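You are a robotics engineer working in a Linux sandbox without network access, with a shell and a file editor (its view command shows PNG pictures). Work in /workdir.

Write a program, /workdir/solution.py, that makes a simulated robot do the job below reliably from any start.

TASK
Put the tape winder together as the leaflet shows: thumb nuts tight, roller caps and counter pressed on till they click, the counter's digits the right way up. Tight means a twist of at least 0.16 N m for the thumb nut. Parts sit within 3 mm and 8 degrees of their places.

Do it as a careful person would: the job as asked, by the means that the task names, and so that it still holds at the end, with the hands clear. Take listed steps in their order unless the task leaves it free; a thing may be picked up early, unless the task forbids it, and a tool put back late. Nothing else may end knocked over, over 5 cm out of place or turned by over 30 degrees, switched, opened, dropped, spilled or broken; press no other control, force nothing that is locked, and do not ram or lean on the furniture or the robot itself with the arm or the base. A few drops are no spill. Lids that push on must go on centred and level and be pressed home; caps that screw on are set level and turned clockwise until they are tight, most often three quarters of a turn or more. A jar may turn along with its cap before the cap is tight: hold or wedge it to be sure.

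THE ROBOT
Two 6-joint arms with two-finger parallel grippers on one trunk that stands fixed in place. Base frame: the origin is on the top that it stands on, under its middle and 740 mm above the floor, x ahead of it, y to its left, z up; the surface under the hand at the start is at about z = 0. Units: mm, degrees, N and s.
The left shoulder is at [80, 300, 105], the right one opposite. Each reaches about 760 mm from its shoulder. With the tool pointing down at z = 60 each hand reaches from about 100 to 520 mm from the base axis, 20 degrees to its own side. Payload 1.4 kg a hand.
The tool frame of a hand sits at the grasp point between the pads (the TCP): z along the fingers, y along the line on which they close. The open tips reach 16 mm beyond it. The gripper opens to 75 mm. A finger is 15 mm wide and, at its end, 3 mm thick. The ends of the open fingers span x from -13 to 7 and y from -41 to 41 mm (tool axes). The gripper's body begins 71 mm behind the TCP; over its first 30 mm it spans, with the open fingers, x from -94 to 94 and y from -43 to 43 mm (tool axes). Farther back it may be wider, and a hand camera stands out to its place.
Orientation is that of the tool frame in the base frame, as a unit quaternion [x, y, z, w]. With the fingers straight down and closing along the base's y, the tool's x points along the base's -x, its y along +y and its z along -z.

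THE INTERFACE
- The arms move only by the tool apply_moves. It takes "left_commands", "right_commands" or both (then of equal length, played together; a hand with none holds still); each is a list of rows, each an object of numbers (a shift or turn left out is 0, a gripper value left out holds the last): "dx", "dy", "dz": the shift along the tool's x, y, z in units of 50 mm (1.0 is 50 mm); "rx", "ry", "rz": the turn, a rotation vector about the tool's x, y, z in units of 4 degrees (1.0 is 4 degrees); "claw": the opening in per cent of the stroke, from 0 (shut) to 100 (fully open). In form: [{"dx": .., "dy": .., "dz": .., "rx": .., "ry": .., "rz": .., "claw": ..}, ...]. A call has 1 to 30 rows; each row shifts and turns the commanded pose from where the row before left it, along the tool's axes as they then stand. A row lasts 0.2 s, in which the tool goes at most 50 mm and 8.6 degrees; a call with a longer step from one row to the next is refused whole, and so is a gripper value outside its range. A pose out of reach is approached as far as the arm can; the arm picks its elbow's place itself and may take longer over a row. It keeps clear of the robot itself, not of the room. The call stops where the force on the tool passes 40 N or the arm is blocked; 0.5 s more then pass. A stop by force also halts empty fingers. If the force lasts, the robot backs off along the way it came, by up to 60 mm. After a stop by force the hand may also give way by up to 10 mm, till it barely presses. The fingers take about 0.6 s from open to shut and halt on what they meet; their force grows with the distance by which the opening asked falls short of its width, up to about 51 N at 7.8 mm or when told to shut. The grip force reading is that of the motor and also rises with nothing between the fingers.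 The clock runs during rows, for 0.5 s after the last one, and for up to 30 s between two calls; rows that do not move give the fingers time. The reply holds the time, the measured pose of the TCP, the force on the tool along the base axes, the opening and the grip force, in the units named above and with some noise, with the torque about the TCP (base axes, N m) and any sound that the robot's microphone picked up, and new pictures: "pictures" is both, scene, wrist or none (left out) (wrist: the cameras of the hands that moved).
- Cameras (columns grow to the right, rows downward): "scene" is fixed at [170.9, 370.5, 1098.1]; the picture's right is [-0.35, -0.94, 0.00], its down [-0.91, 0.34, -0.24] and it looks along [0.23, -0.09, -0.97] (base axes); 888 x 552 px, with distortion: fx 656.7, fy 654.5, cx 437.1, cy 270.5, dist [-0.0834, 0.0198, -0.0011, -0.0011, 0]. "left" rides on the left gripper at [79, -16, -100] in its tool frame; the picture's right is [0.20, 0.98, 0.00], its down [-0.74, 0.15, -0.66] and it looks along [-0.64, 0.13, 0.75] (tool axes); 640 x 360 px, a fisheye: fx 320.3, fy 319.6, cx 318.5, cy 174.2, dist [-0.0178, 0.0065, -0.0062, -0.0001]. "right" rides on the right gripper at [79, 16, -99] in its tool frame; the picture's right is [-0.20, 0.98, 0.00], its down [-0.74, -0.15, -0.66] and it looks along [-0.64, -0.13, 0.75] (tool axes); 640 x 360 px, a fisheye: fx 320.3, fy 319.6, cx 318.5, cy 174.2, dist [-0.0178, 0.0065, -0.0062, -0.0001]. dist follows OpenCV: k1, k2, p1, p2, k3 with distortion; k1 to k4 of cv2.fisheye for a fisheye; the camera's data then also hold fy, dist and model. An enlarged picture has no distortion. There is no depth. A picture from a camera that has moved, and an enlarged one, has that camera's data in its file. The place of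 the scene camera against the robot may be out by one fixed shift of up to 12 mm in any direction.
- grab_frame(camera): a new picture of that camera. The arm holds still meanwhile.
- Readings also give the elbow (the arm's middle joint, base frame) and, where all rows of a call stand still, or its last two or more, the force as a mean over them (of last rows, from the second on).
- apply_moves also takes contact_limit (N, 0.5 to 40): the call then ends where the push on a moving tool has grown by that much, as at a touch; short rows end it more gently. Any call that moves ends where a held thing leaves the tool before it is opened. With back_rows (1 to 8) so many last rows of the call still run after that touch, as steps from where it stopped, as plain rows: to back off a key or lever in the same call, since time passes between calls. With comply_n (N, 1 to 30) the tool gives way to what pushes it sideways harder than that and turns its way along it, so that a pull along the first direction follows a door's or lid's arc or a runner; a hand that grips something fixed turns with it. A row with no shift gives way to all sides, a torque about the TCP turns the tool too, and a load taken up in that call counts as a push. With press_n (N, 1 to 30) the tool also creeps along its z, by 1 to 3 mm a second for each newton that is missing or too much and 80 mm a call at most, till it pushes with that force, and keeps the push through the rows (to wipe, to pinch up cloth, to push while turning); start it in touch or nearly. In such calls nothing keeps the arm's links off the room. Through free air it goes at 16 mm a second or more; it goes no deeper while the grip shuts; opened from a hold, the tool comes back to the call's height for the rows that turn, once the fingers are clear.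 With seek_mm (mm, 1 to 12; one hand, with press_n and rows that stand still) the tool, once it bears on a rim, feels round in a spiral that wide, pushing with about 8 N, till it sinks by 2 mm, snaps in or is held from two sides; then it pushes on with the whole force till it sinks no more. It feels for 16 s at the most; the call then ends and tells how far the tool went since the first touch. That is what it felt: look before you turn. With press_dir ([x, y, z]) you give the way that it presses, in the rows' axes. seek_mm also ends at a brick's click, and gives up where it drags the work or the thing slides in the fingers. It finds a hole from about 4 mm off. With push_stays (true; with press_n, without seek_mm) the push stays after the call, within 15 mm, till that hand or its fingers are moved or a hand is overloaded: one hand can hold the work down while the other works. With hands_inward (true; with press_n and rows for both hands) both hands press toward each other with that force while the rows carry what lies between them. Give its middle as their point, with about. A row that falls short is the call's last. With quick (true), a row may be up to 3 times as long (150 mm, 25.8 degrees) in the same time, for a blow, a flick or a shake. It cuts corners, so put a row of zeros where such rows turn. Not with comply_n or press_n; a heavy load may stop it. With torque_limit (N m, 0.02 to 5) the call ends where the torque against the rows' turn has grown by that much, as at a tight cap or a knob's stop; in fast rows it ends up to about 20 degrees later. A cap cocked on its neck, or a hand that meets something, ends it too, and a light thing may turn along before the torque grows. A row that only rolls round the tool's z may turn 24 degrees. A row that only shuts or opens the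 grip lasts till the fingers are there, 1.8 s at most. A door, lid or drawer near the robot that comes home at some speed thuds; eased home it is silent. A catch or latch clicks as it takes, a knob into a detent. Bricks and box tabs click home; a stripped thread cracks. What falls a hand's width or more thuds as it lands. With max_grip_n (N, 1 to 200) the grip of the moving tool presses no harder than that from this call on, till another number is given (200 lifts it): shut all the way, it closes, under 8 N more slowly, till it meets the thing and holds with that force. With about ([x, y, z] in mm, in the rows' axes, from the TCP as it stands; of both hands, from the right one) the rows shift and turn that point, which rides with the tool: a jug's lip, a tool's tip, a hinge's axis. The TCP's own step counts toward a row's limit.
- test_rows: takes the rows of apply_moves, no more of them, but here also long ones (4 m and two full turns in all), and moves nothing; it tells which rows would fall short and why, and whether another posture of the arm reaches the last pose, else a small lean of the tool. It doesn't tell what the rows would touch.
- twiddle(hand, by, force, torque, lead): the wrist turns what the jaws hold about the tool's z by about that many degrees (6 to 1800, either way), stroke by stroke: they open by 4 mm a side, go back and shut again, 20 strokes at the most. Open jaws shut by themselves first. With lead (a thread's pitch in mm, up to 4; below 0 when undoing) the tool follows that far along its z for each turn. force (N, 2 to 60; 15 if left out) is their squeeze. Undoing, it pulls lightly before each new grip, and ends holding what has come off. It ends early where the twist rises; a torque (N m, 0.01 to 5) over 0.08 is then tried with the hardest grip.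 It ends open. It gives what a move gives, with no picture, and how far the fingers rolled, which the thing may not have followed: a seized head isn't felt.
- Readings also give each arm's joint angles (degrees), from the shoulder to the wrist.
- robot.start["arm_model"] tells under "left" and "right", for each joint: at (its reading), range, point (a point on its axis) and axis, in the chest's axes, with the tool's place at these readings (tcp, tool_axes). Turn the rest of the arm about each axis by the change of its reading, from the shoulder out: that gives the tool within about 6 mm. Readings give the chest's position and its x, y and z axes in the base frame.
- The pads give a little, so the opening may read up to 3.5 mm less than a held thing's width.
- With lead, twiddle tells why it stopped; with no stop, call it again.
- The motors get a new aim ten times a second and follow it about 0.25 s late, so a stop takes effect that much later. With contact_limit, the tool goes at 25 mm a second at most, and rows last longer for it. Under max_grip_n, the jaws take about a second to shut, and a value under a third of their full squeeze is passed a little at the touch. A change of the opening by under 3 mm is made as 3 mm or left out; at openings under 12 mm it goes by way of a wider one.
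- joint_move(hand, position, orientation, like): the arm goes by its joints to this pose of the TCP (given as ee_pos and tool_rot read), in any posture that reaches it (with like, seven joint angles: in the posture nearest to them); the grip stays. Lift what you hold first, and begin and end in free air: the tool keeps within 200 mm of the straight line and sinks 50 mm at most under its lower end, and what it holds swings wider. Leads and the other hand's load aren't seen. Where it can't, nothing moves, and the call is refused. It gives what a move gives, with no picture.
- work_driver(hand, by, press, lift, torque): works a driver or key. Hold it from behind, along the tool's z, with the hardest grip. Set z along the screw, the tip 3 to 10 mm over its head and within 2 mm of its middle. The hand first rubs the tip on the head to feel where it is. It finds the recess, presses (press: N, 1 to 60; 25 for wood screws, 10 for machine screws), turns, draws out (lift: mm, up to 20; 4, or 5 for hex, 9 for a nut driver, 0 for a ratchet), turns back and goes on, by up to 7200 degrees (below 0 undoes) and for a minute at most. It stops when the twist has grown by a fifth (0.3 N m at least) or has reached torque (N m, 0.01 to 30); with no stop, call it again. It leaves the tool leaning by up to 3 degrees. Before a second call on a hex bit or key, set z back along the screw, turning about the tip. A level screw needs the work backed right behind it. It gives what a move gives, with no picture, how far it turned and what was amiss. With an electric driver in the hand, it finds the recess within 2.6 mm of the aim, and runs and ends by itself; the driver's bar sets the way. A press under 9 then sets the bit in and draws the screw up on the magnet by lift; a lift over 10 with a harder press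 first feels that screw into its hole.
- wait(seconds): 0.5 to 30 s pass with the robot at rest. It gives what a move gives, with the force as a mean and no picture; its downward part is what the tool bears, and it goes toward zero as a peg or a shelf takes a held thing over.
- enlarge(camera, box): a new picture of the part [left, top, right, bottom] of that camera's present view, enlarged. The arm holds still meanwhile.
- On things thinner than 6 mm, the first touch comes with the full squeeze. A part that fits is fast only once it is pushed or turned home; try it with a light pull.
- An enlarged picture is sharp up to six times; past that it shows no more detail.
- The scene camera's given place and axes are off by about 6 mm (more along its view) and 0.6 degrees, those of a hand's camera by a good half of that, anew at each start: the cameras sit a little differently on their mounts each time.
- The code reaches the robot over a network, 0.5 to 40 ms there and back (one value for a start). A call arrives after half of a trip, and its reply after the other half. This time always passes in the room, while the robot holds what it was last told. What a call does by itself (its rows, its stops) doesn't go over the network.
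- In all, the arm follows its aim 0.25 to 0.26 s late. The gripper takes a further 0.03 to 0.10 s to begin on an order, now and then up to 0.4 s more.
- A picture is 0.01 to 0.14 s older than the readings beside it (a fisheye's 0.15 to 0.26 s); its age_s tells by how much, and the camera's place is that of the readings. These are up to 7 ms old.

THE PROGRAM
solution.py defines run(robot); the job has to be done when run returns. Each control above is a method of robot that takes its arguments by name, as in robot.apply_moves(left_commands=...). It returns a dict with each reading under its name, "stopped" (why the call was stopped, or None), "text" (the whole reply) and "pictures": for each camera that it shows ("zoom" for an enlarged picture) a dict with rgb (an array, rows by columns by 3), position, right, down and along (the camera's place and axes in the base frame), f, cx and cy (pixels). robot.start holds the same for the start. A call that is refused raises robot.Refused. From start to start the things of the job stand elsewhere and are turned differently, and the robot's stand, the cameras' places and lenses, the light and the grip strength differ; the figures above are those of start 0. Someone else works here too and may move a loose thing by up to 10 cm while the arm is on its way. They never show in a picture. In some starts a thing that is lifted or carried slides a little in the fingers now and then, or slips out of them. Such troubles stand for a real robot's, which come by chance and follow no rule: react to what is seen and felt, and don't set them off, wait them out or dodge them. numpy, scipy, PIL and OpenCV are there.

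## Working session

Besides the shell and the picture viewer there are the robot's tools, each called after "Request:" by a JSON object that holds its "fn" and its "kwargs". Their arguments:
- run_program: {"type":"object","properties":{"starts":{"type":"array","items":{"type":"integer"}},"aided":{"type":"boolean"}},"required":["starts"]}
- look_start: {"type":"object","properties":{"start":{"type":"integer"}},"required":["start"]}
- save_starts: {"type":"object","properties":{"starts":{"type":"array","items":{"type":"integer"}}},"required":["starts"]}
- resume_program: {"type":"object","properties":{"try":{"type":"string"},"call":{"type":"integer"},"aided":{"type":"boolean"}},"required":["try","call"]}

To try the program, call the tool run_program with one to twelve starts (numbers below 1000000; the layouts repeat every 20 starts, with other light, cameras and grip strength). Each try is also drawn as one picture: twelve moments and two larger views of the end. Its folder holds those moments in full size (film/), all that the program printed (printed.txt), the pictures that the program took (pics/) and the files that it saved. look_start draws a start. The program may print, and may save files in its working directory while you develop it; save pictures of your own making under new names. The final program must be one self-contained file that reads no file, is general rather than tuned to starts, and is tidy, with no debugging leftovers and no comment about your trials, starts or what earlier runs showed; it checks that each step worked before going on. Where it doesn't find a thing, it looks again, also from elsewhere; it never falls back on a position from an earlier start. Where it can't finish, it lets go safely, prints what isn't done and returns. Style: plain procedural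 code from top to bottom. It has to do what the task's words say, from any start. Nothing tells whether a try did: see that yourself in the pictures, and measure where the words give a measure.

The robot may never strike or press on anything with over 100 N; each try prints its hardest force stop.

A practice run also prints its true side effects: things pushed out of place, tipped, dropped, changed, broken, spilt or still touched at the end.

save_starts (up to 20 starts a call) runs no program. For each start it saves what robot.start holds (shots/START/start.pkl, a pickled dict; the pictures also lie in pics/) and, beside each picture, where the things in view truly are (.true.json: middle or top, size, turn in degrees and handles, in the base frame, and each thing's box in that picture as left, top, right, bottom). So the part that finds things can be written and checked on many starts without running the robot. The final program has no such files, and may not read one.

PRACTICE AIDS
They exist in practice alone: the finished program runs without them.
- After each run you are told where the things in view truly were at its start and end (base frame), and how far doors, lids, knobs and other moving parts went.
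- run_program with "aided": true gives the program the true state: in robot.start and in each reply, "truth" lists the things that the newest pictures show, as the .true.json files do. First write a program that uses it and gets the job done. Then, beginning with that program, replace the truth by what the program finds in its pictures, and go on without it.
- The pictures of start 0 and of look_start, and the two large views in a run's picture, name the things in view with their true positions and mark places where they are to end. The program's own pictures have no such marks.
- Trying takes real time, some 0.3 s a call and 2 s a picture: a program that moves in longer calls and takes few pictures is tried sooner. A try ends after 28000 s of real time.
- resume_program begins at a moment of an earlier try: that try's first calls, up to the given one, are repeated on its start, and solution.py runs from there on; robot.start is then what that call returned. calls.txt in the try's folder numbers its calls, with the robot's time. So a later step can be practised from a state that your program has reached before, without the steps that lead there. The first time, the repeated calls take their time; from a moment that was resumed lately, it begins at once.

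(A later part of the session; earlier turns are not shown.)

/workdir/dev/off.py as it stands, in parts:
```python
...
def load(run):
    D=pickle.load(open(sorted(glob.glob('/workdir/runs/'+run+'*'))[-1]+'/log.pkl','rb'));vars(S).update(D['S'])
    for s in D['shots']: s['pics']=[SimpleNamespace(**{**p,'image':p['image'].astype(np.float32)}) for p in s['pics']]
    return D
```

```bash
cd /workdir; cat src/p2.py
```

```text
# ---------------------------------------------------------------- moving

FRICTION = np.array([0.3, 0.6, 0.55, 0.55, 0.45, 0.4])
BACKLASH = np.array([0.17, 0.09, 0.02, 0.02, 0.07, 0.05])
STIFFNESS = np.array([1.4, 1.4, 1.4, 0.175, 0.175, 0.175])
CAMERA_CORNERS = [(x, y, z) for x, z in ((95, -84), (63, -113), (111, -103), (79, -132)) for y in (-42, -16, 10)]


def take_in(reply):
    """Keeps a reply's readings, less the backlash that the motors have taken up."""
    q = np.delete(reply['left_joint angles'], 2)
    finer = forward(q)
    finer[:3, 3] = reply['left_ee_pos']
    if q[2] > 35:
        q = inverse(finer)
    S.q = q if S.aim is None else q - BACKLASH * np.clip((S.aim - q) / FRICTION, -1, 1)
    S.tool = true_pose(S.q)
    S.gap = reply['left_finger_gap']
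    S.reply = reply


def row_between(A, B):
    values = untwist(inv(A) @ B) / (50, 50, 50, 4, 4, 4)
    return dict(zip(('dx', 'dy', 'dz', 'rx', 'ry', 'rz'), values.tolist()))


def command(aims, step=25, **options):
    """Leads the commanded joint angles through the aims, in rows of at most step mm; tells whether all rows ran."""
    rows = []
    for aim in aims:
        length = max(np.linalg.norm((forward(aim) - forward(S.aim))[:3, 3]), 3 * np.abs(aim - S.aim).sum())
        poses = [forward(q) for q in np.linspace(S.aim, aim, int(length / step) + 2)]
        rows += [row_between(A, B) for A, B in zip(poses, poses[1:])]
        S.aim = aim
    for first in range(0, len(rows), 30):
        take_in(S.robot.apply_moves(left_commands=rows[first:first + 30], **options))
        if S.reply['stopped']:
            S.aim = S.q
            return False
    return True


def steer(goals, step=25, free=True, pause=True):
    """Takes the joints through the goals, leading each by its friction. In free air, the lag that is left
    afterwards shows how far the command has drifted."""
    aims, last, ways = [], S.q, np.zeros(6)
    for goal in goals:
        ways, last = goal - last, goal
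        aims += [goal + (FRICTION + BACKLASH) * np.clip(ways / 0.25, -1, 1)] * (1 + pause)
    if not command(aims + aims[-1:] * (not pause), step):
        raise Trouble('the arm was stopped: ' + str(S.reply['stopped']))
    if free:
        S.aim = S.aim + 0.6 * (S.q - last) * (np.abs(ways) > 1)


def set_claw(gap, force=200):
    """Opens or shuts the fingers to a gap."""
    row = {'claw': float(np.clip(gap / 75 * 100, 0, 100))}
    take_in(S.robot.apply_moves(left_commands=[row, {'dx': 0}], max_grip_n=force))


def need(T):
    q = readings_for(T)
    if q is None:
        raise Trouble('a place is out of reach')
    return q


def hand_points(gap):
    """Points on the outside of the fingers, the gripper's body and the camera, in the tool's frame."""
    fingers = [(x, side * (gap / 2 + y), z) for side in (-1, 1)
               for x, y, z in ((7, 0, 16), (7, 3, 16), (-6, 0, 16), (-6, 3, 16), (7, 5, 3), (-18, 5, 3), (7, 8, -11),
                               (-12, 8, -11), (-30, 8, -11), (7, 16, -32), (-20, 16, -32), (-46, 16, -32),
                               (7, 25, -53), (-28, 25, -53), (-62, 25, -53))]
    body = [(x, y, -71) for x in (-94, -60, -25, 10) for y in (-45, -15, 15, 45)]
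    stalk = [(x, -16, -110) for x in (25, 45)]
    return np.vstack([fingers, body, stalk, CAMERA_CORNERS])


def clearance(T, gap, ignore=(), load=True):
    """How far the hand at T, with what it holds, stays from the table and from the known things."""
    points = hand_points(gap)
    room = apply(T, points[30:])[:, 2].min() - 12
    if load and S.held:
        points = np.vstack([points, apply(S.grip, np.vstack(S.held.form.edges)[::2, :3])])
    points = apply(T, points)
    for thing in S.things:
        if thing is not S.held and not any(thing is other for other in ignore) and apart(thing.pose, T) < 330:
            room = min(room, distance_to(apply(inv(thing.pose), points), thing.form.solids).min())
    return room


def raised(T, z):
    """The readings for T lifted to a height, and drawn in towards the shoulder as far as that needs."""
    for inward in range(0, 300, 10):
        point = polar(bearing(T[:3, 3]), radius(T[:3, 3]) - inward, max(z, T[2, 3]))
        q = readings_for(shift(*(point - T[:3, 3])) @ T)
        if q is not None:
            return q
    raise Trouble('the hand cannot rise there')


def travel(T):
    """Moves the tool through free air to about T, over whatever is in the way."""
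    goal = need(T)
    margin = min(18, clearance(S.tool, S.gap) - 1, clearance(T, S.gap) - 1)
    for z in (None, 70, 90, 110, 130, 160, 200):
        stops = [S.q] + [raised(P, z) for P in (S.tool, T) if z and P[2, 3] < z] + [goal]
        way = [q for a, b in zip(stops, stops[1:]) for q in np.linspace(a, b, int(np.abs(b - a).max() / 2.5) + 2)[1:]]
        if all(clearance(true_pose(q), S.gap) > margin for q in way):
            break
    steer(stops[1:])


# ---------------------------------------------------------------- seeing

def project(picture, points):
    """The pixels of points that are given in the base frame."""
    x, y, z = np.moveaxis(apply(picture.view, points), -1, 0)
    if picture.dist is None:
        scale = 1 / np.maximum(z, 1e-3)
    else:
        r = np.hypot(x, y) + 1e-9
        angle = np.arctan2(r, z)
        scale = angle * np.polyval(np.r_[picture.dist[::-1], 1], np.minimum(angle**2, 1.7)) / r
    return np.stack([picture.fx * x * scale + picture.cx, picture.fy * y * scale + picture.cy], -1)


def sample(image, pixels):
    flat = pixels.reshape(-1, 2).astype(np.float32)
    grid = np.resize(flat, (len(flat) // 1000 + 1, 1000, 2))
    values = cv2.remap(image, grid, None, cv2.INTER_LINEAR, borderMode=cv2.BORDER_REPLICATE)
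    return values.reshape(-1, image.shape[2])[:len(flat)].reshape(pixels.shape[:-1] + (-1,))


def in_frame(picture, pixels, margin=4):
    return ((pixels > margin) & (pixels < np.array(picture.image.shape[1::-1]) - 1 - margin)).all(-1)


def place_camera(picture, tool):
    picture.tool = tool
    picture.view = inv(tool @ S.mount)
    picture.eye = (tool @ S.mount)[:3, 3]
    return picture


def as_picture(data):
    picture = SimpleNamespace(image=cv2.GaussianBlur(data['rgb'].astype(np.float32), (0, 0), 0.7),
                              fx=data['f'], fy=data.get('fy', data['f']), cx=data['cx'], cy=data['cy'],
                              dist=data.get('dist'), q=S.q, fingers=finger_shape(S.gap))
    return place_camera(picture, S.tool)


def box_picture(left, top, right, bottom):
    return as_picture(S.robot.enlarge(camera='left', box=[float(left), float(top), float(right), float(bottom)])
                      ['pictures']['zoom'])


def wide_picture():
    return box_picture(110, 0, 530, 150)


def close_picture(points, margin=12):
    """An enlarged picture that shows these points."""
    pixels = project(place_camera(S.lens, S.tool), points)
    middle = np.clip((pixels.min(0) + pixels.max(0)) / 2, (60, 30), (580, 330))
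    half = np.clip(np.abs(pixels - middle).max(0) + margin, 45, 190)
    return box_picture(*np.maximum(middle - half, 0), *np.minimum(middle + half, (640, 360)))


def unhidden(picture, points, but=None):
    """Which points are hidden neither by the fingers nor by a known thing."""
    to_tool = inv(picture.tool)
    free = ~hidden(apply(to_tool, points), apply(to_tool, picture.eye), picture.fingers.solids,
                   0.3 if but is S.held else 1.5)
    for thing in S.things:
        pose = picture.tool @ S.grip if thing is S.held else thing.pose
        if thing is not but and np.linalg.norm(pose[:3, 3] - points.mean(0)) < 300:
            free &= ~hidden(apply(inv(pose), points), apply(inv(pose), picture.eye), thing.form.solids, 1.0)
    return free


def visible_edges(picture, thing, T):
    eye = apply(inv(T), picture.eye)
    edges = outline(thing.form, eye)
    edges = edges[in_frame(picture, project(picture, apply(T, edges[:, :3])))]
    edges = edges[~hidden(edges[:, :3], eye, thing.form.solids, -0.3)]
    return edges[unhidden(picture, apply(T, edges[:, :3]), thing)] if len(edges) else edges


def edge_pixels(picture, T, edges):
    """The pixels of edge points, and the unit normals of the edges there."""
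    pixels = project(picture, apply(T, edges[..., :3]))
    along = project(picture, apply(T, edges[..., :3] + 0.05 * edges[..., 3:])) - pixels
    along /= np.linalg.norm(along, axis=-1, keepdims=True) + 1e-12
    return pixels, along[..., ::-1] * (1, -1)


def steps_across(picture, pixels, normals, reach):
    """Where the picture has steps along each normal, and how clear they are."""
    offsets = np.arange(-reach - 1, reach + 1.01, 0.5)
    grid = pixels[:, None] + offsets[:, None] * normals[:, None]
    sideways = (normals[:, ::-1] * (-1, 1))[:, None]
    colours = sum(sample(picture.image, grid + k * sideways) for k in (-1.2, 0, 1.2)) / 3
    change = colours[:, 2:] - colours[:, :-2]
    size = np.sqrt(change.mean(2)**2 + 3 * change.var(2))
    before, here, after = size[:, :-2], size[:, 1:-1], size[:, 2:]
    where = offsets[2:-2] + 0.25 * (before - after) / np.minimum(before - 2 * here + after, -1e-6)
    contrast = here / (0.03 * colours.mean(2)[:, 2:-2] + 1.2)
    peak = (here > before) & (here >= after)
    return peak * where, peak * contrast**2 / (contrast**2 + 2) * np.sqrt(np.minimum(contrast, 9))


def fit_edges(pictures, edges_of, expected, spread, reaches, start=None):
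    """The pose near the expected one at which a shape's edges lie on the pictures' edges, and the share that do."""
    T = expected if start is None else start
    share = 0
    for reach in reaches:
        views = []
        for picture in pictures:
            edges = edges_of(picture, T)
            if len(edges):
                pixels, normals = edge_pixels(picture, T, edges)
                steps = steps_across(picture, pixels, normals, int(np.ceil(1.5 * reach)))
                views.append((picture, edges[:, :3], pixels, normals, *steps))
        if sum(len(view[1]) for view in views) < 12:
            return T, 0
        for turn_number in range(4):
            sigma = max(0.6 * reach * 0.8**turn_number, 0.6)
            H = np.diag(1 / np.square(spread))
            b = -H @ untwist(inv(expected) @ T)
            nudged = [T] + [T @ twist(0.01 * unit) for unit in np.eye(6)]
            hits = []
            for picture, points, pixels, normals, where, clear in views:
                across = np.array([((project(picture, apply(P, points)) - pixels) * normals).sum(1) for P in nudged])
                J = (across[1:] - across[0]).T / 0.01
                misses = where - across[0][:, None]
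                merit = clear * np.exp(-0.5 * (misses / sigma)**2)
                best = np.arange(len(points)), merit.argmax(1)
                weight = np.minimum(merit[best], 1) / (1 + (misses[best] / (0.6 * sigma))**2) / (2 * sigma**2)
                H += J.T @ (J * weight[:, None])
                b += J.T @ (weight * misses[best])
                hits.append((np.abs(misses[best]) < max(1.2, 0.6 * reach)) & (clear[best] > 0.4))
            T = T @ twist(np.linalg.solve(H, b))
            share = np.concatenate(hits).mean()
    return T, share


def fit_thing(pictures, thing, expected, spread, slack, start=None):
    """Fits a thing whose edges may lie up to slack mm from where they are expected."""
    scale = pictures[0].fx / np.linalg.norm(pictures[0].eye - expected[:3, 3])
    first, last = np.clip(slack * scale, 3, 45), max(2, 0.45 * scale)
    reaches = np.geomspace(first, last, 3 + int(first > 4 * last) + int(first > 8 * last))
    return fit_edges(pictures, lambda picture, T: visible_edges(picture, thing, T), expected, spread, reaches, start)


def edge_directions(image, blur):
    """The direction of the edge at each pixel, as the cosine and sine of twice its angle; zero where there is none."""
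    image = cv2.GaussianBlur(image, (0, 0), blur)
    gx, gy = cv2.Sobel(image, -1, 1, 0) / 8, cv2.Sobel(image, -1, 0, 1) / 8
    floor = 3 * ((0.02 * image.mean(2) + 1) / blur)**2
    doubled = np.dstack([(gy * gy - gx * gx).sum(2), (-2 * gx * gy).sum(2)])
    return doubled / ((gx * gx + gy * gy).sum(2) + floor)[..., None]


def doubled(x, y):
    return np.stack([x * x - y * y, 2 * x * y], -1)


def colour_gap(colours, wanted):
    """How unlike the wanted colour these are, with little weight on brightness; under 1 is alike."""
    ratio = np.log((colours * S.balance + 12) / (wanted + 12))
    return np.sqrt(ratio.var(-1) / 0.15**2 + (ratio.mean(-1) / 0.6)**2)


def view_from_above(picture, middle, half, z, step):
    """The picture laid out on a level plane round a middle: the plane's points, their colours, and which are seen."""
    ticks = np.arange(-half, half, step)
    points = np.stack(np.broadcast_arrays(middle[0] + ticks[None], middle[1] + ticks[:, None], z), -1)
    pixels = project(picture, points)
    return points, sample(picture.image, pixels), in_frame(picture, pixels)


def middle_of_view(picture):
    ray = inv(picture.view)[:3, :3] @ (0, -0.4, 1)
    return picture.eye - ray * picture.eye[2] / ray[2]


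def correlate(image, points, values, step):
    """For each cell, the mean of the image at the points round it, times their values."""
    cells = np.round(points[:, :2] / step).astype(int)
    half = np.abs(cells).max()
    kernel = np.zeros((2 * half + 1, 2 * half + 1), np.float32)
    np.add.at(kernel, (cells[:, 1] + half, cells[:, 0] + half), values / len(cells))
    return cv2.filter2D(image.astype(np.float32), -1, kernel, borderType=cv2.BORDER_CONSTANT)
```

```bash
cd /workdir; cat src/p3.py src/p4.py src/dbg.py src/t4.py dev/v.py dev/off.py
```

```text
# ---------------------------------------------------------------- finding the camera, the base and the arm's errors

def park_right_arm():
    """Draws the idle right hand back from the work."""
    position = np.array(S.reply['right_ee_pos'])
    axes = Rotation.from_quat(S.reply['right_tool_rot']).as_matrix()
    way = np.array([210, -330, max(position[2], 150)]) - position
    count = int(np.linalg.norm(way) / 25) + 1
    row = dict(zip(('dx', 'dy', 'dz'), (axes.T @ way / count / 50).tolist()))
    take_in(S.robot.apply_moves(right_commands=[row] * count))


def calibrate_camera():
    """Finds how the camera sits on the hand from pictures of the fingers."""
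    pictures = []
    for gap in (9, 41, 75):
        set_claw(gap)
        pictures.append(place_camera(box_picture(190, 80, 450, 280), np.eye(4)))

    def edges_of(picture, T):
        edges = np.vstack(picture.fingers.edges)
        return edges[in_frame(picture, project(picture, apply(T, edges[:, :3])))]

    T, share = fit_edges(pictures, edges_of, np.eye(4), (3, 3, 3, 0.35, 0.35, 0.35), (45, 35, 25, 16, 10, 6, 4, 3, 2))
    note('fingers', untwist(T), share)
    if share > 0.6:
        S.mount = inv(T) @ S.mount
    return share > 0.6


def guess_base(picture):
    """Rough poses of the base from the green of its plate, both ways round."""
    points, colours, seen = view_from_above(picture, middle_of_view(picture), 380, 13, 4)
    logs = np.log((colours + 8) / (np.percentile(colours[seen], 70, axis=0) + 8))
    green = seen & (logs[..., 1] - logs[..., 0] > 0.17) & (logs[..., 1] - logs[..., 2] > 0.02)
    votes = green - 0.4 * (seen & ~green & (logs.mean(-1) > -0.8))
    plate = np.array([(x, y, 0) for x in range(-134, 135, 4) for y in range(-78, 79, 4)])
    scores = np.array([correlate(votes, apply(turn(2, yaw), plate), 1, 4) for yaw in range(0, 180, 3)])
    yaw, row, column = np.unravel_index(scores.argmax(), scores.shape)
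    if scores.max() < 0.3:
        return []
    return [shift(*points[row, column, :2], 0) @ turn(2, 3 * yaw + half) for half in (0, 180)]


def swing_onto_edges(picture, thing, T, span):
    """Moves a pose across the view, by up to span degrees, to where its edges agree best with the picture."""
    edges = visible_edges(picture, thing, T)
    if not len(edges):
        return T
    normals = edge_pixels(picture, T, edges)[1]
    ticks = np.arange(-span, span + 0.1, 0.4)
    swings = [inv(picture.view) @ turn(0, a) @ turn(1, b) @ picture.view @ T for a in ticks for b in ticks]
    pixels = np.array([project(picture, apply(P, edges[:, :3])) for P in swings])
    agreement = sample(edge_directions(picture.image, 2), pixels) * -doubled(*normals.T)
    return swings[(agreement.sum(-1) * in_frame(picture, pixels)).sum(-1).argmax()]


def find_base(picture):
    """The base's pose in a picture, with no knowledge of where it was, or None."""
    fits = []
    for guess in guess_base(picture):
        T, _ = fit_thing([picture], S.base, swing_onto_edges(picture, S.base, guess, 3), (30, 30, 30, 6, 6, 6), 20)
        fits.append(fit_thing([picture], S.base, T, (30, 30, 30, 6, 6, 6), 8))
    note('base guesses', [share for _, share in fits])
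    T, share = max(fits, key=lambda fit: fit[1], default=(None, 0))
    return T if share > 0.55 else None


def search_base():
    """Looks round for the base and returns the picture that shows it."""
    for angle, distance, z, tilt in ((0, 250, 200, 20), (-15, 210, 190, 16), (15, 320, 220, 25), (-40, 250, 200, 20),
                                     (40, 250, 200, 20), (0, 370, 220, 28)):
        travel(hand_pose(polar(angle, distance, z), angle, tilt))
        picture = wide_picture()
        T = find_base(picture)
        if T is not None:
            S.base.pose = T
            return picture
    raise Trouble('the winder base was not found')


def fit_arm(sightings):
    """Fits the joints' offsets and flex, and the base's pose, to sightings of the base from several postures."""
    first = true_pose(sightings[0][0]) @ sightings[0][1]
    level = shift(*first[:2, 3], 0) @ turn(2, heading(first[:3, 0]))
    loads = [weights(q) for q, _ in sightings]
    usual_flex = np.array([0, 0.09, 0.08, 0.6, 0.5, 0])
    spread = np.r_[1e-3, [4] * 5, 1e-3, 0.05, 0.1, 0.5, 0.7, 1e-3, 40, 40, 3, 0.02, 0.02, 10, [0.15] * 3, [0.3] * 3]

    def misfit(x):
        x = x * spread
        to_base, mount = inv(level @ twist(x[12:18])), twist(x[18:])
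        return np.concatenate([untwist(to_base @ forward(q + x[:6] + (usual_flex + x[6:12]) * load) @ mount @ seen)
                               / (0.5, 0.5, 0.4, 0.1, 0.1, 0.15) for (q, seen), load in zip(sightings, loads)])

    result = least_squares(lambda x: np.r_[misfit(x), x], np.zeros(24), loss='soft_l1', f_scale=2, max_nfev=25)
    x = result.x * spread
    S.offset, S.flex, S.base.pose = x[:6], usual_flex + x[6:12], level @ twist(x[12:18])
    S.tool = true_pose(S.q)
    S.armnote = ('arm', x, 'rms', misfit(result.x).reshape(-1, 6).std(0))
    return twist(x[18:])


def pose_looking_at(point, yaw, tilt, distance):
    """The tool's pose from which the camera sees the point at a distance, well clear of the fingers."""
    T = hand_pose((0, 0, 0), yaw, tilt)
    return shift(*(point - apply(T @ S.mount, distance * np.array([0, -0.42, 0.91])))) @ T


def calibrate_arm():
    """Looks at the base from many postures to learn how far the joint readings are from the truth."""
    loose = (10, 10, 10, 3, 3, 3)
    picture = search_base()
    sightings = [(picture.q, inv(picture.tool) @ S.base.pose)]
    fit_arm(sightings)
    for x, yaw, tilt, distance in ((0, 0, 20, 260), (40, -35, 15, 240), (-40, -45, 32, 250), (-50, 0, 40, 230),
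                                   (-40, 40, 30, 230), (30, 45, 18, 230), (70, 10, 5, 200), (60, -60, 20, 210),
                                   (-60, -15, 20, 200), (0, 15, 35, 280)):
        point = apply(S.base.pose, (x, 0, 20))
        T = pose_looking_at(point, bearing(point) + yaw, tilt, distance)
        travel(true_pose(raised(T, 125)))
        picture = wide_picture()
        T = swing_onto_edges(picture, S.base, S.base.pose, 6 if len(sightings) < 5 else 2)
        T, share = fit_thing([picture], S.base, T, loose, 7)
        if share > 0.55:
            sightings.append((picture.q, inv(picture.tool) @ T))
            mount = fit_arm(sightings)
    if len(sightings) < 6:
        raise Trouble('the base was not seen well enough to guide the arm')
    S.sightings = sightings
    S.mount = mount @ S.mount
    note(len(sightings), *S.armnote, 'base', untwist(S.base.pose))
    S.things.append(S.base)
    plate = apply(T, [(x, y, 14) for x in range(-120, 121, 10) for y in range(-70, 71, 10)])
    pixels = project(picture, plate)
    S.balance = PLATE_COLOUR / np.median(sample(picture.image, pixels[in_frame(picture, pixels)]), axis=0)


def begin(robot):
    vars(S).clear()
    S.robot, S.held, S.things = robot, None, []
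    S.aim, S.offset, S.flex, S.balance = None, np.zeros(6), np.zeros(6), np.ones(3)
    S.base = SimpleNamespace(name='winder base', form=BASE, pose=np.eye(4))
    take_in(robot.start)
    S.aim = S.q
    camera = robot.start['pictures']['left']
    seat = shift(*camera['position'])
    seat[:3, :3] = Rotation.from_matrix(np.c_[camera['right'], camera['down'], camera['along']]).as_matrix()
    S.mount = inv(S.tool) @ seat
    S.lens = as_picture(camera)
    park_right_arm()
    travel(true_pose(raised(hand_pose(S.tool[:3, 3], bearing(S.tool[:3, 3]), 20), 200)))
    for angle in (25, 50, -20, 0):
        travel(hand_pose(polar(angle, 250, 200), angle, 20))
        if calibrate_camera():
            return
    raise Trouble('the fingers were not seen clearly')


# ---------------------------------------------------------------- finding the parts

def new_part(name, pose):
    return SimpleNamespace(name=name, pose=pose, seat=None, **vars(KINDS[name]))


def colour_misfit(picture, part, T):
    """How unlike its kind a part at T is in colour."""
    points = apply(T, part.patch)
    pixels = project(picture, points)
    seen = in_frame(picture, pixels) & unhidden(picture, points, part)
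    return np.median(colour_gap(sample(picture.image, pixels[seen]), part.colour)) if seen.mean() > 0.3 else 9


def guess_parts(picture, name, middle, half):
    """Rough poses of upright parts of a kind, from the colour and the edges of their upper side."""
    sort = KINDS[name]
    level, step = sort.patch[0, 2], 1.25 if sort.reach < 40 else 2
    points, colours, seen = view_from_above(picture, middle, half, TRAY_FLOOR + level, step)
    directions = edge_directions(colours, 0.9) * seen[..., None]
    alike = (colour_gap(colours, sort.colour) < 1.3) & seen
    edges = np.vstack(sort.form.edges)
    edges = edges[(np.abs(edges[:, 2] - level) < 2.1) & (edges[:, 5] == 0)]
    yaws = range(0, 360, 10 if name == 'counter' else 360)
    scores = []
    for yaw in yaws:
        spots, along = apply(turn(2, yaw), edges[:, :3]), doubled(*apply(turn(2, yaw), edges[:, 3:]).T[:2])
        score = sum(correlate(directions[..., k], spots, along[:, k], step) for k in (0, 1))
        scores.append(score * (correlate(alike, apply(turn(2, yaw), sort.patch), 1, step) > 0.55))
    best, guesses = np.max(scores, axis=0), []
    while best.max() > 0.25 and len(guesses) < 6:
        row, column = np.unravel_index(best.argmax(), best.shape)
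        yaw = yaws[np.argmax([score[row, column] for score in scores])]
        guesses.append(shift(*points[row, column, :2], TRAY_FLOOR) @ turn(2, yaw))
        cv2.circle(best, (int(column), int(row)), int(1.3 * sort.reach / step), 0, -1)
    return guesses


def spot_parts(picture, name, middle=None, half=300):
    """The loose upright parts of a kind that a picture shows."""
    found = []
    for guess in guess_parts(picture, name, middle_of_view(picture) if middle is None else middle, half):
        part = new_part(name, guess)
        part.pose, share = fit_thing([picture], part, guess, (4, 4, 2, 0.2, 0.2, 6), 2.5)
        part.share = share
        if share > 0.55 and colour_misfit(picture, part, part.pose) < 1.2:
            found.append(part)
    return found



def look_towards(point, distance=250):
    """Brings the camera over a point, or as near to that as the arm can, and takes a wide picture."""
    tilt = np.interp(radius(point), (300, 700), (14, 33))
    T = pose_looking_at(point, bearing(point), tilt, distance)
    travel(true_pose(raised(T, 130)))
    return wide_picture()


def take_stock(picture, names):
    """Adds the parts that a picture shows to the known ones."""
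    found = [part for name in names for part in spot_parts(picture, name)]
    for part in sorted(found, key=lambda part: -part.share - part.reach / 200):
        foot = apply(inv(S.base.pose), part.pose[:3, 3])
        on_base = abs(foot[0]) < 135 and abs(foot[1]) < 80
        if not on_base and all(apart(part.pose, other.pose) > 0.8 * (part.reach + other.reach) for other in S.things[1:]):
            S.things.append(part)
            note('found', part.name, part.pose[:3, 3], heading(part.pose[:3, 0]), part.share)


def survey():
    for x, y in ((-285, 60), (285, 60)):
        take_stock(look_towards(apply(S.base.pose, (x, y, 0))), KINDS)



# ================= development hooks
import pickle,time,traceback
np.set_printoptions(precision=2,suppress=True,linewidth=200)
DBG=SimpleNamespace(n=0,moves=[],shots=[],calls=0,t0=time.time())
def note(*w):
    with open('log.txt','a') as f: print('[%d]'%DBG.calls,*[round(float(x),2) if isinstance(x,(float,np.floating)) else x for x in w],file=f)
class Spy:
    def __init__(s,r): s.r=r;s.start=r.start;s.Refused=r.Refused
    def __getattr__(s,k):
        def f(**a):
            DBG.calls+=1;o=getattr(s.r,k)(**a)
            if k not in('enlarge','grab_frame','test_rows'):
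                t=o['text']
                if o.get('stopped') or 'sound' in t.lower() or k!='apply_moves' or 'press_n' in a: note('   >>',k,{x:y for x,y in a.items() if 'commands' not in x},'|',' / '.join(l for l in t.split('\n') if not l.startswith(('left_','right_','chest','t:'))))
            return o
        return f
_take_in=take_in
def take_in(r):
    _take_in(r)
    DBG.moves.append(dict(call=DBG.calls,t=r['t'],aim=(S.q if S.aim is None else S.aim).copy(),q=S.q.copy(),tool=S.tool,F=r['left_contact_force'],M=r['left_wrist_torque'],gap=S.gap,gf=r['left_finger_force'],stopped=r['stopped'],held=S.held.name if S.held else None))
def overlay(picture,T,edges,tag):
    img=picture.image.astype(np.uint8).copy();k=1.5
    img=cv2.resize(img,None,fx=k,fy=k,interpolation=cv2.INTER_CUBIC)
    if len(edges):
        for u in project(picture,apply(T,edges[:,:3])): cv2.circle(img,tuple(np.round(((u+.5)*k-.5)*16).astype(int).tolist()),14,(255,0,255),-1,cv2.LINE_AA,4)
    cv2.putText(img,'%d c%d %s'%(DBG.n,DBG.calls,tag),(4,22),0,.8,(255,255,0),2,cv2.LINE_AA)
    cv2.imwrite('v%03d.jpg'%DBG.n,img[...,::-1],[1,88]);DBG.n+=1
_fit_thing=fit_thing
def fit_thing(pictures,thing,expected,spread,slack,start=None):
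    T,share=_fit_thing(pictures,thing,expected,spread,slack,start)
    if getattr(DBG,'draw',True):
        for p in pictures: overlay(p,T,visible_edges(p,thing,T),'%s %.2f'%(thing.name,share))
        if getattr(DBG,'keep',False): DBG.shots.append(dict(call=DBG.calls,name=thing.name,T=T,expected=expected,share=share,held=thing is S.held,pics=[{**{k:v for k,v in vars(p).items() if not k.startswith('tensor')},'image':p.image.round().astype(np.uint8)} for p in pictures]))
    return T,share
_run=run
def run(robot):
    try: _run(Spy(robot))
    except Exception: note(traceback.format_exc());print(traceback.format_exc()[-600:])
    note('real s',time.time()-DBG.t0,'sim t',S.reply['t'])
    pickle.dump(dict(moves=DBG.moves,shots=DBG.shots,S={k:v for k,v in vars(S).items() if k not in('robot','reply')}),open('log.pkl','wb'))
def run(robot):
    begin(robot)
    calibrate_arm()
    DBG.draw=False
    DBG.keep=True
    for x,y in((-285,60),(285,60)):
        pic=look_towards(apply(S.base.pose,(x,y,0)));take_stock(pic,KINDS)
        DBG.shots.append(dict(name='survey',pics=[{**vars(pic),'image':pic.image.round().astype(np.uint8)}]));overlay(pic,np.eye(4),[],'survey')
        if x<0 and not any(p.name=='counter' for p in S.things): S.things.append(new_part('counter',guess_parts(pic,'counter',middle_of_view(pic),300)[0]))
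    DBG.draw=DBG.keep=True
    for name in KINDS:
        ps=[p for p in S.things if p.name==name]
        if not ps: continue
        part=min(ps,key=lambda p:radius(p.pose[:3,3]))
        c=part.pose[:3,3]
        for yaw,tilt,up in((0,15,40),(-35,35,25),(30,30,30)):
            if radius(c)>520: tilt=35;up=45
            T=hand_pose(c+(0,0,part.height+16+up),bearing(c)+yaw,tilt)
            q=raised(T,0)
            if clearance(true_pose(q),75)<8: q=raised(T,115)
            travel(true_pose(q))
            pic=close_picture(apply(part.pose,np.vstack(part.form.edges)[:,:3]),25)
            T,share=fit_thing([pic],part,part.pose,(4,4,2,.2,.2,6),4)
            note(name,T[:3,3],share)
import sys,glob,cv2,os
sys.path.insert(0,'/workdir/dev');from sheet import sheet
d=sorted(glob.glob('/workdir/runs/'+sys.argv[1]+'*'))[-1]
fs=[f for f in(d+'/v%03d.jpg'%i for i in eval(sys.argv[2])) if os.path.exists(f)]
sheet([cv2.imread(f)[...,::-1] for f in fs],'/workdir/pics/s.png',int(sys.argv[3]) if len(sys.argv)>3 else 3,None,int(sys.argv[4]) if len(sys.argv)>4 else 500)
import glob,os,sys,pickle,time,json
sys.path.insert(0,'/workdir/dev');from sheet import sheet
src=''.join(open(f).read() for f in sorted(glob.glob('/workdir/src/p?.py')))+'\nif "run" not in globals():\n    def run(r): pass\n'+open('/workdir/src/dbg.py').read()
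exec(src)
def note(*w): print(*[round(float(x),2) if isinstance(x,(float,np.floating)) else x for x in w])
os.makedirs('/workdir/runs/off',exist_ok=True);os.chdir('/workdir/runs/off')
def load(run):
    D=pickle.load(open(sorted(glob.glob('/workdir/runs/'+run+'*'))[-1]+'/log.pkl','rb'));vars(S).update(D['S'])
    for s in D['shots']: s['pics']=[SimpleNamespace(**{**p,'image':p['image'].astype(np.float32)}) for p in s['pics']]
    return D
```

```bash
cd /workdir; ls; ls runs; cat src/t3.py; ls dev; python3 -c "
import json
d=json.load(open('shots/0/pics/000_scene.true.json'))
print(json.dumps(d)[:3500])"
```

```text
dev
pics
runs
shots
solution.py
src
start0
002_start1
003_start2
004_start0
005_start0
005_start3
005_start5
006_start17
007_start0
007_start1
007_start18
007_start2
007_start6
007_start8
008_start3
009_start3
010_start0
010_start1
011_start1
012_start3
013_start7
014_start7
015_start11
off
def jac(q):
    P=forward(q)
    return np.array([(forward(q+d)-P)[:3,3]/0.01 for d in np.eye(6)*.01]).T
def run(robot):
    begin(robot)
    calibrate_arm()
    DBG.draw=False
    S.rec=[];rng=np.random.default_rng(1)
    for k,(xy,yaw,tilt) in enumerate((((-86,20),-20,30),((0,-40),20,20))):
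        pt=apply(S.base.pose,xy+(110,))
        T0=hand_pose(pt,bearing(pt)+yaw,tilt)
        travel(shift(0,0,25)@T0)
        q0=readings_for(T0);J=jac(q0)
        d=np.zeros(6);d[[1,3]]=np.linalg.lstsq(J[:,[1,3]],[0,0,-1],rcond=None)[0]
        note('d',d,'full',readings_for(shift(0,0,-1)@T0)-q0)
        side=np.array([1,0,1,0,1,1.])
        lag=FRICTION*(np.sign(d)-side)
        for mode in range(3):
            for i in range(6):
                e=np.r_[rng.uniform(-1.5,1.5,2),0];G=shift(*e)@T0;q=readings_for(G)
                top=q-20*d+lag
                up=q-20*d+FRICTION*(-np.sign(d)-side)
                aims=[up+side*2.5,None,up,None]
                if mode==0: aims+=[q-10*d+lag,q+lag]
                if mode==1: aims+=[q-h*d+lag for h in(16,12,8,4,0)]
                if mode==2: aims+=[q-12*d+lag,q-4*d+lag,None,None,q+lag]
                command(aims,rest=1,step=40)
                for j in range(3 if i>3 else 1):
                    if j: command([q+4*j*d+lag],rest=1)
                    p=box_picture(160,20,480,200)
                    T,share=fit_thing([p],S.base,S.base.pose,(10,10,10,3,3,3),3)
                    tool=S.base.pose@inv(T)@p.tool
                    Rz=turn(2,-bearing(pt))[:3,:3]
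                    note(k,mode,i,j,'true',Rz@(tool-G)[:3,3],'read',Rz@(S.tool-G)[:3,3],'dq',inverse(tool)-inverse(G),share)
cal1.py
cal2.py
dims.py
e1.py
e2.py
e3.py
e4.py
e5.py
fing.py
fing2.py
fits1.pkl
fits2.pkl
fits3.pkl
geo1.py
geo2.py
kin.py
lib0.py
o1.py
o2.py
o3.py
o4.py
off.py
reach.py
reach2.py
sheet.py
stiff.py
v.py
vis.py
{"time_s": 0.0, "things": [{"name": "winder base", "centre": [438.0, 298.0, 34.0], "size": [270.0, 160.0, 67.0], "yaw": -131.0, "tilt": 0, "foot_top_z": [0.0, 67.0], "box": [326, 205, 510, 345]}, {"name": "lower flange", "centre": [778.0, 445.0, 14.0], "size": [90.0, 90.0, 20.0], "yaw": -135.0, "tilt": 0, "foot_top_z": [4.0, 24.0], "box": [253, 109, 303, 155]}, {"name": "lower flange", "centre": [693.0, 361.0, 14.0], "size": [90.0, 90.0, 20.0], "yaw": -135.0, "tilt": 0, "foot_top_z": [4.0, 24.0], "box": [312, 132, 362, 180]}, {"name": "full roll", "centre": [701.0, 539.0, 14.0], "size": [58.0, 58.0, 20.0], "yaw": -135.0, "tilt": 0, "foot_top_z": [4.0, 24.0], "box": [220, 166, 256, 200]}, {"name": "upper flange", "centre": [375.0, 42.0, 12.0], "size": [90.0, 90.0, 16.0], "yaw": -135.0, "tilt": 0, "foot_top_z": [4.0, 20.0], "box": [546, 232, 599, 283]}, {"name": "empty core", "centre": [647.0, 484.0, 14.0], "size": [34.0, 34.0, 20.0], "yaw": -135.0, "tilt": 0, "foot_top_z": [4.0, 24.0], "box": [266, 189, 288, 211]}, {"name": "crank flange", "centre": [290.0, -42.0, 12.0], "size": [90.0, 90.0, 16.0], "yaw": -135.0, "tilt": 0, "foot_top_z": [4.0, 20.0], "box": [612, 260, 665, 312]}, {"name": "guide roller", "centre": [331.0, 120.0, 16.0], "size": [20.0, 20.0, 24.0], "yaw": -135.0, "tilt": 0, "foot_top_z": [4.0, 28.0], "box": [534, 287, 549, 302]}, {"name": "guide roller", "centre": [293.0, 82.0, 16.0], "size": [20.0, 20.0, 24.0], "yaw": -135.0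, "tilt": 0, "foot_top_z": [4.0, 28.0], "box": [564, 301, 579, 316]}, {"name": "guide roller", "centre": [255.0, 44.0, 16.0], "size": [20.0, 20.0, 24.0], "yaw": -135.0, "tilt": 0, "foot_top_z": [4.0, 28.0], "box": [594, 314, 609, 329]}, {"name": "thumb nut", "centre": [170.0, 47.0, 13.0], "size": [30.0, 30.0, 18.0], "yaw": 135.0, "tilt": 0, "foot_top_z": [4.0, 22.0], "box": [610, 360, 630, 379]}, {"name": "thumb nut", "centre": [214.0, 3.0, 13.0], "size": [30.0, 30.0, 18.0], "yaw": 135.0, "tilt": 0, "foot_top_z": [4.0, 22.0], "box": [624, 326, 644, 345]}, {"name": "roller cap", "centre": [287.0, 164.0, 11.0], "size": [16.0, 16.0, 14.0], "yaw": 135.0, "tilt": 0, "foot_top_z": [4.0, 18.0], "box": [521, 324, 532, 334]}, {"name": "roller cap", "centre": [249.0, 126.0, 11.0], "size": [16.0, 16.0, 14.0], "yaw": 135.0, "tilt": 0, "foot_top_z": [4.0, 18.0], "box": [551, 336, 562, 348]}, {"name": "roller cap", "centre": [211.0, 88.0, 11.0], "size": [16.0, 16.0, 14.0], "yaw": 135.0, "tilt": 0, "foot_top_z": [4.0, 18.0], "box": [581, 350, 593, 361]}, {"name": "counter", "centre": [595.0, 433.0, 23.0], "size": [40.0, 32.0, 37.0], "yaw": -135.0, "tilt": 0, "foot_top_z": [4.0, 41.0], "box": [298, 199, 329, 230]}]}
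```

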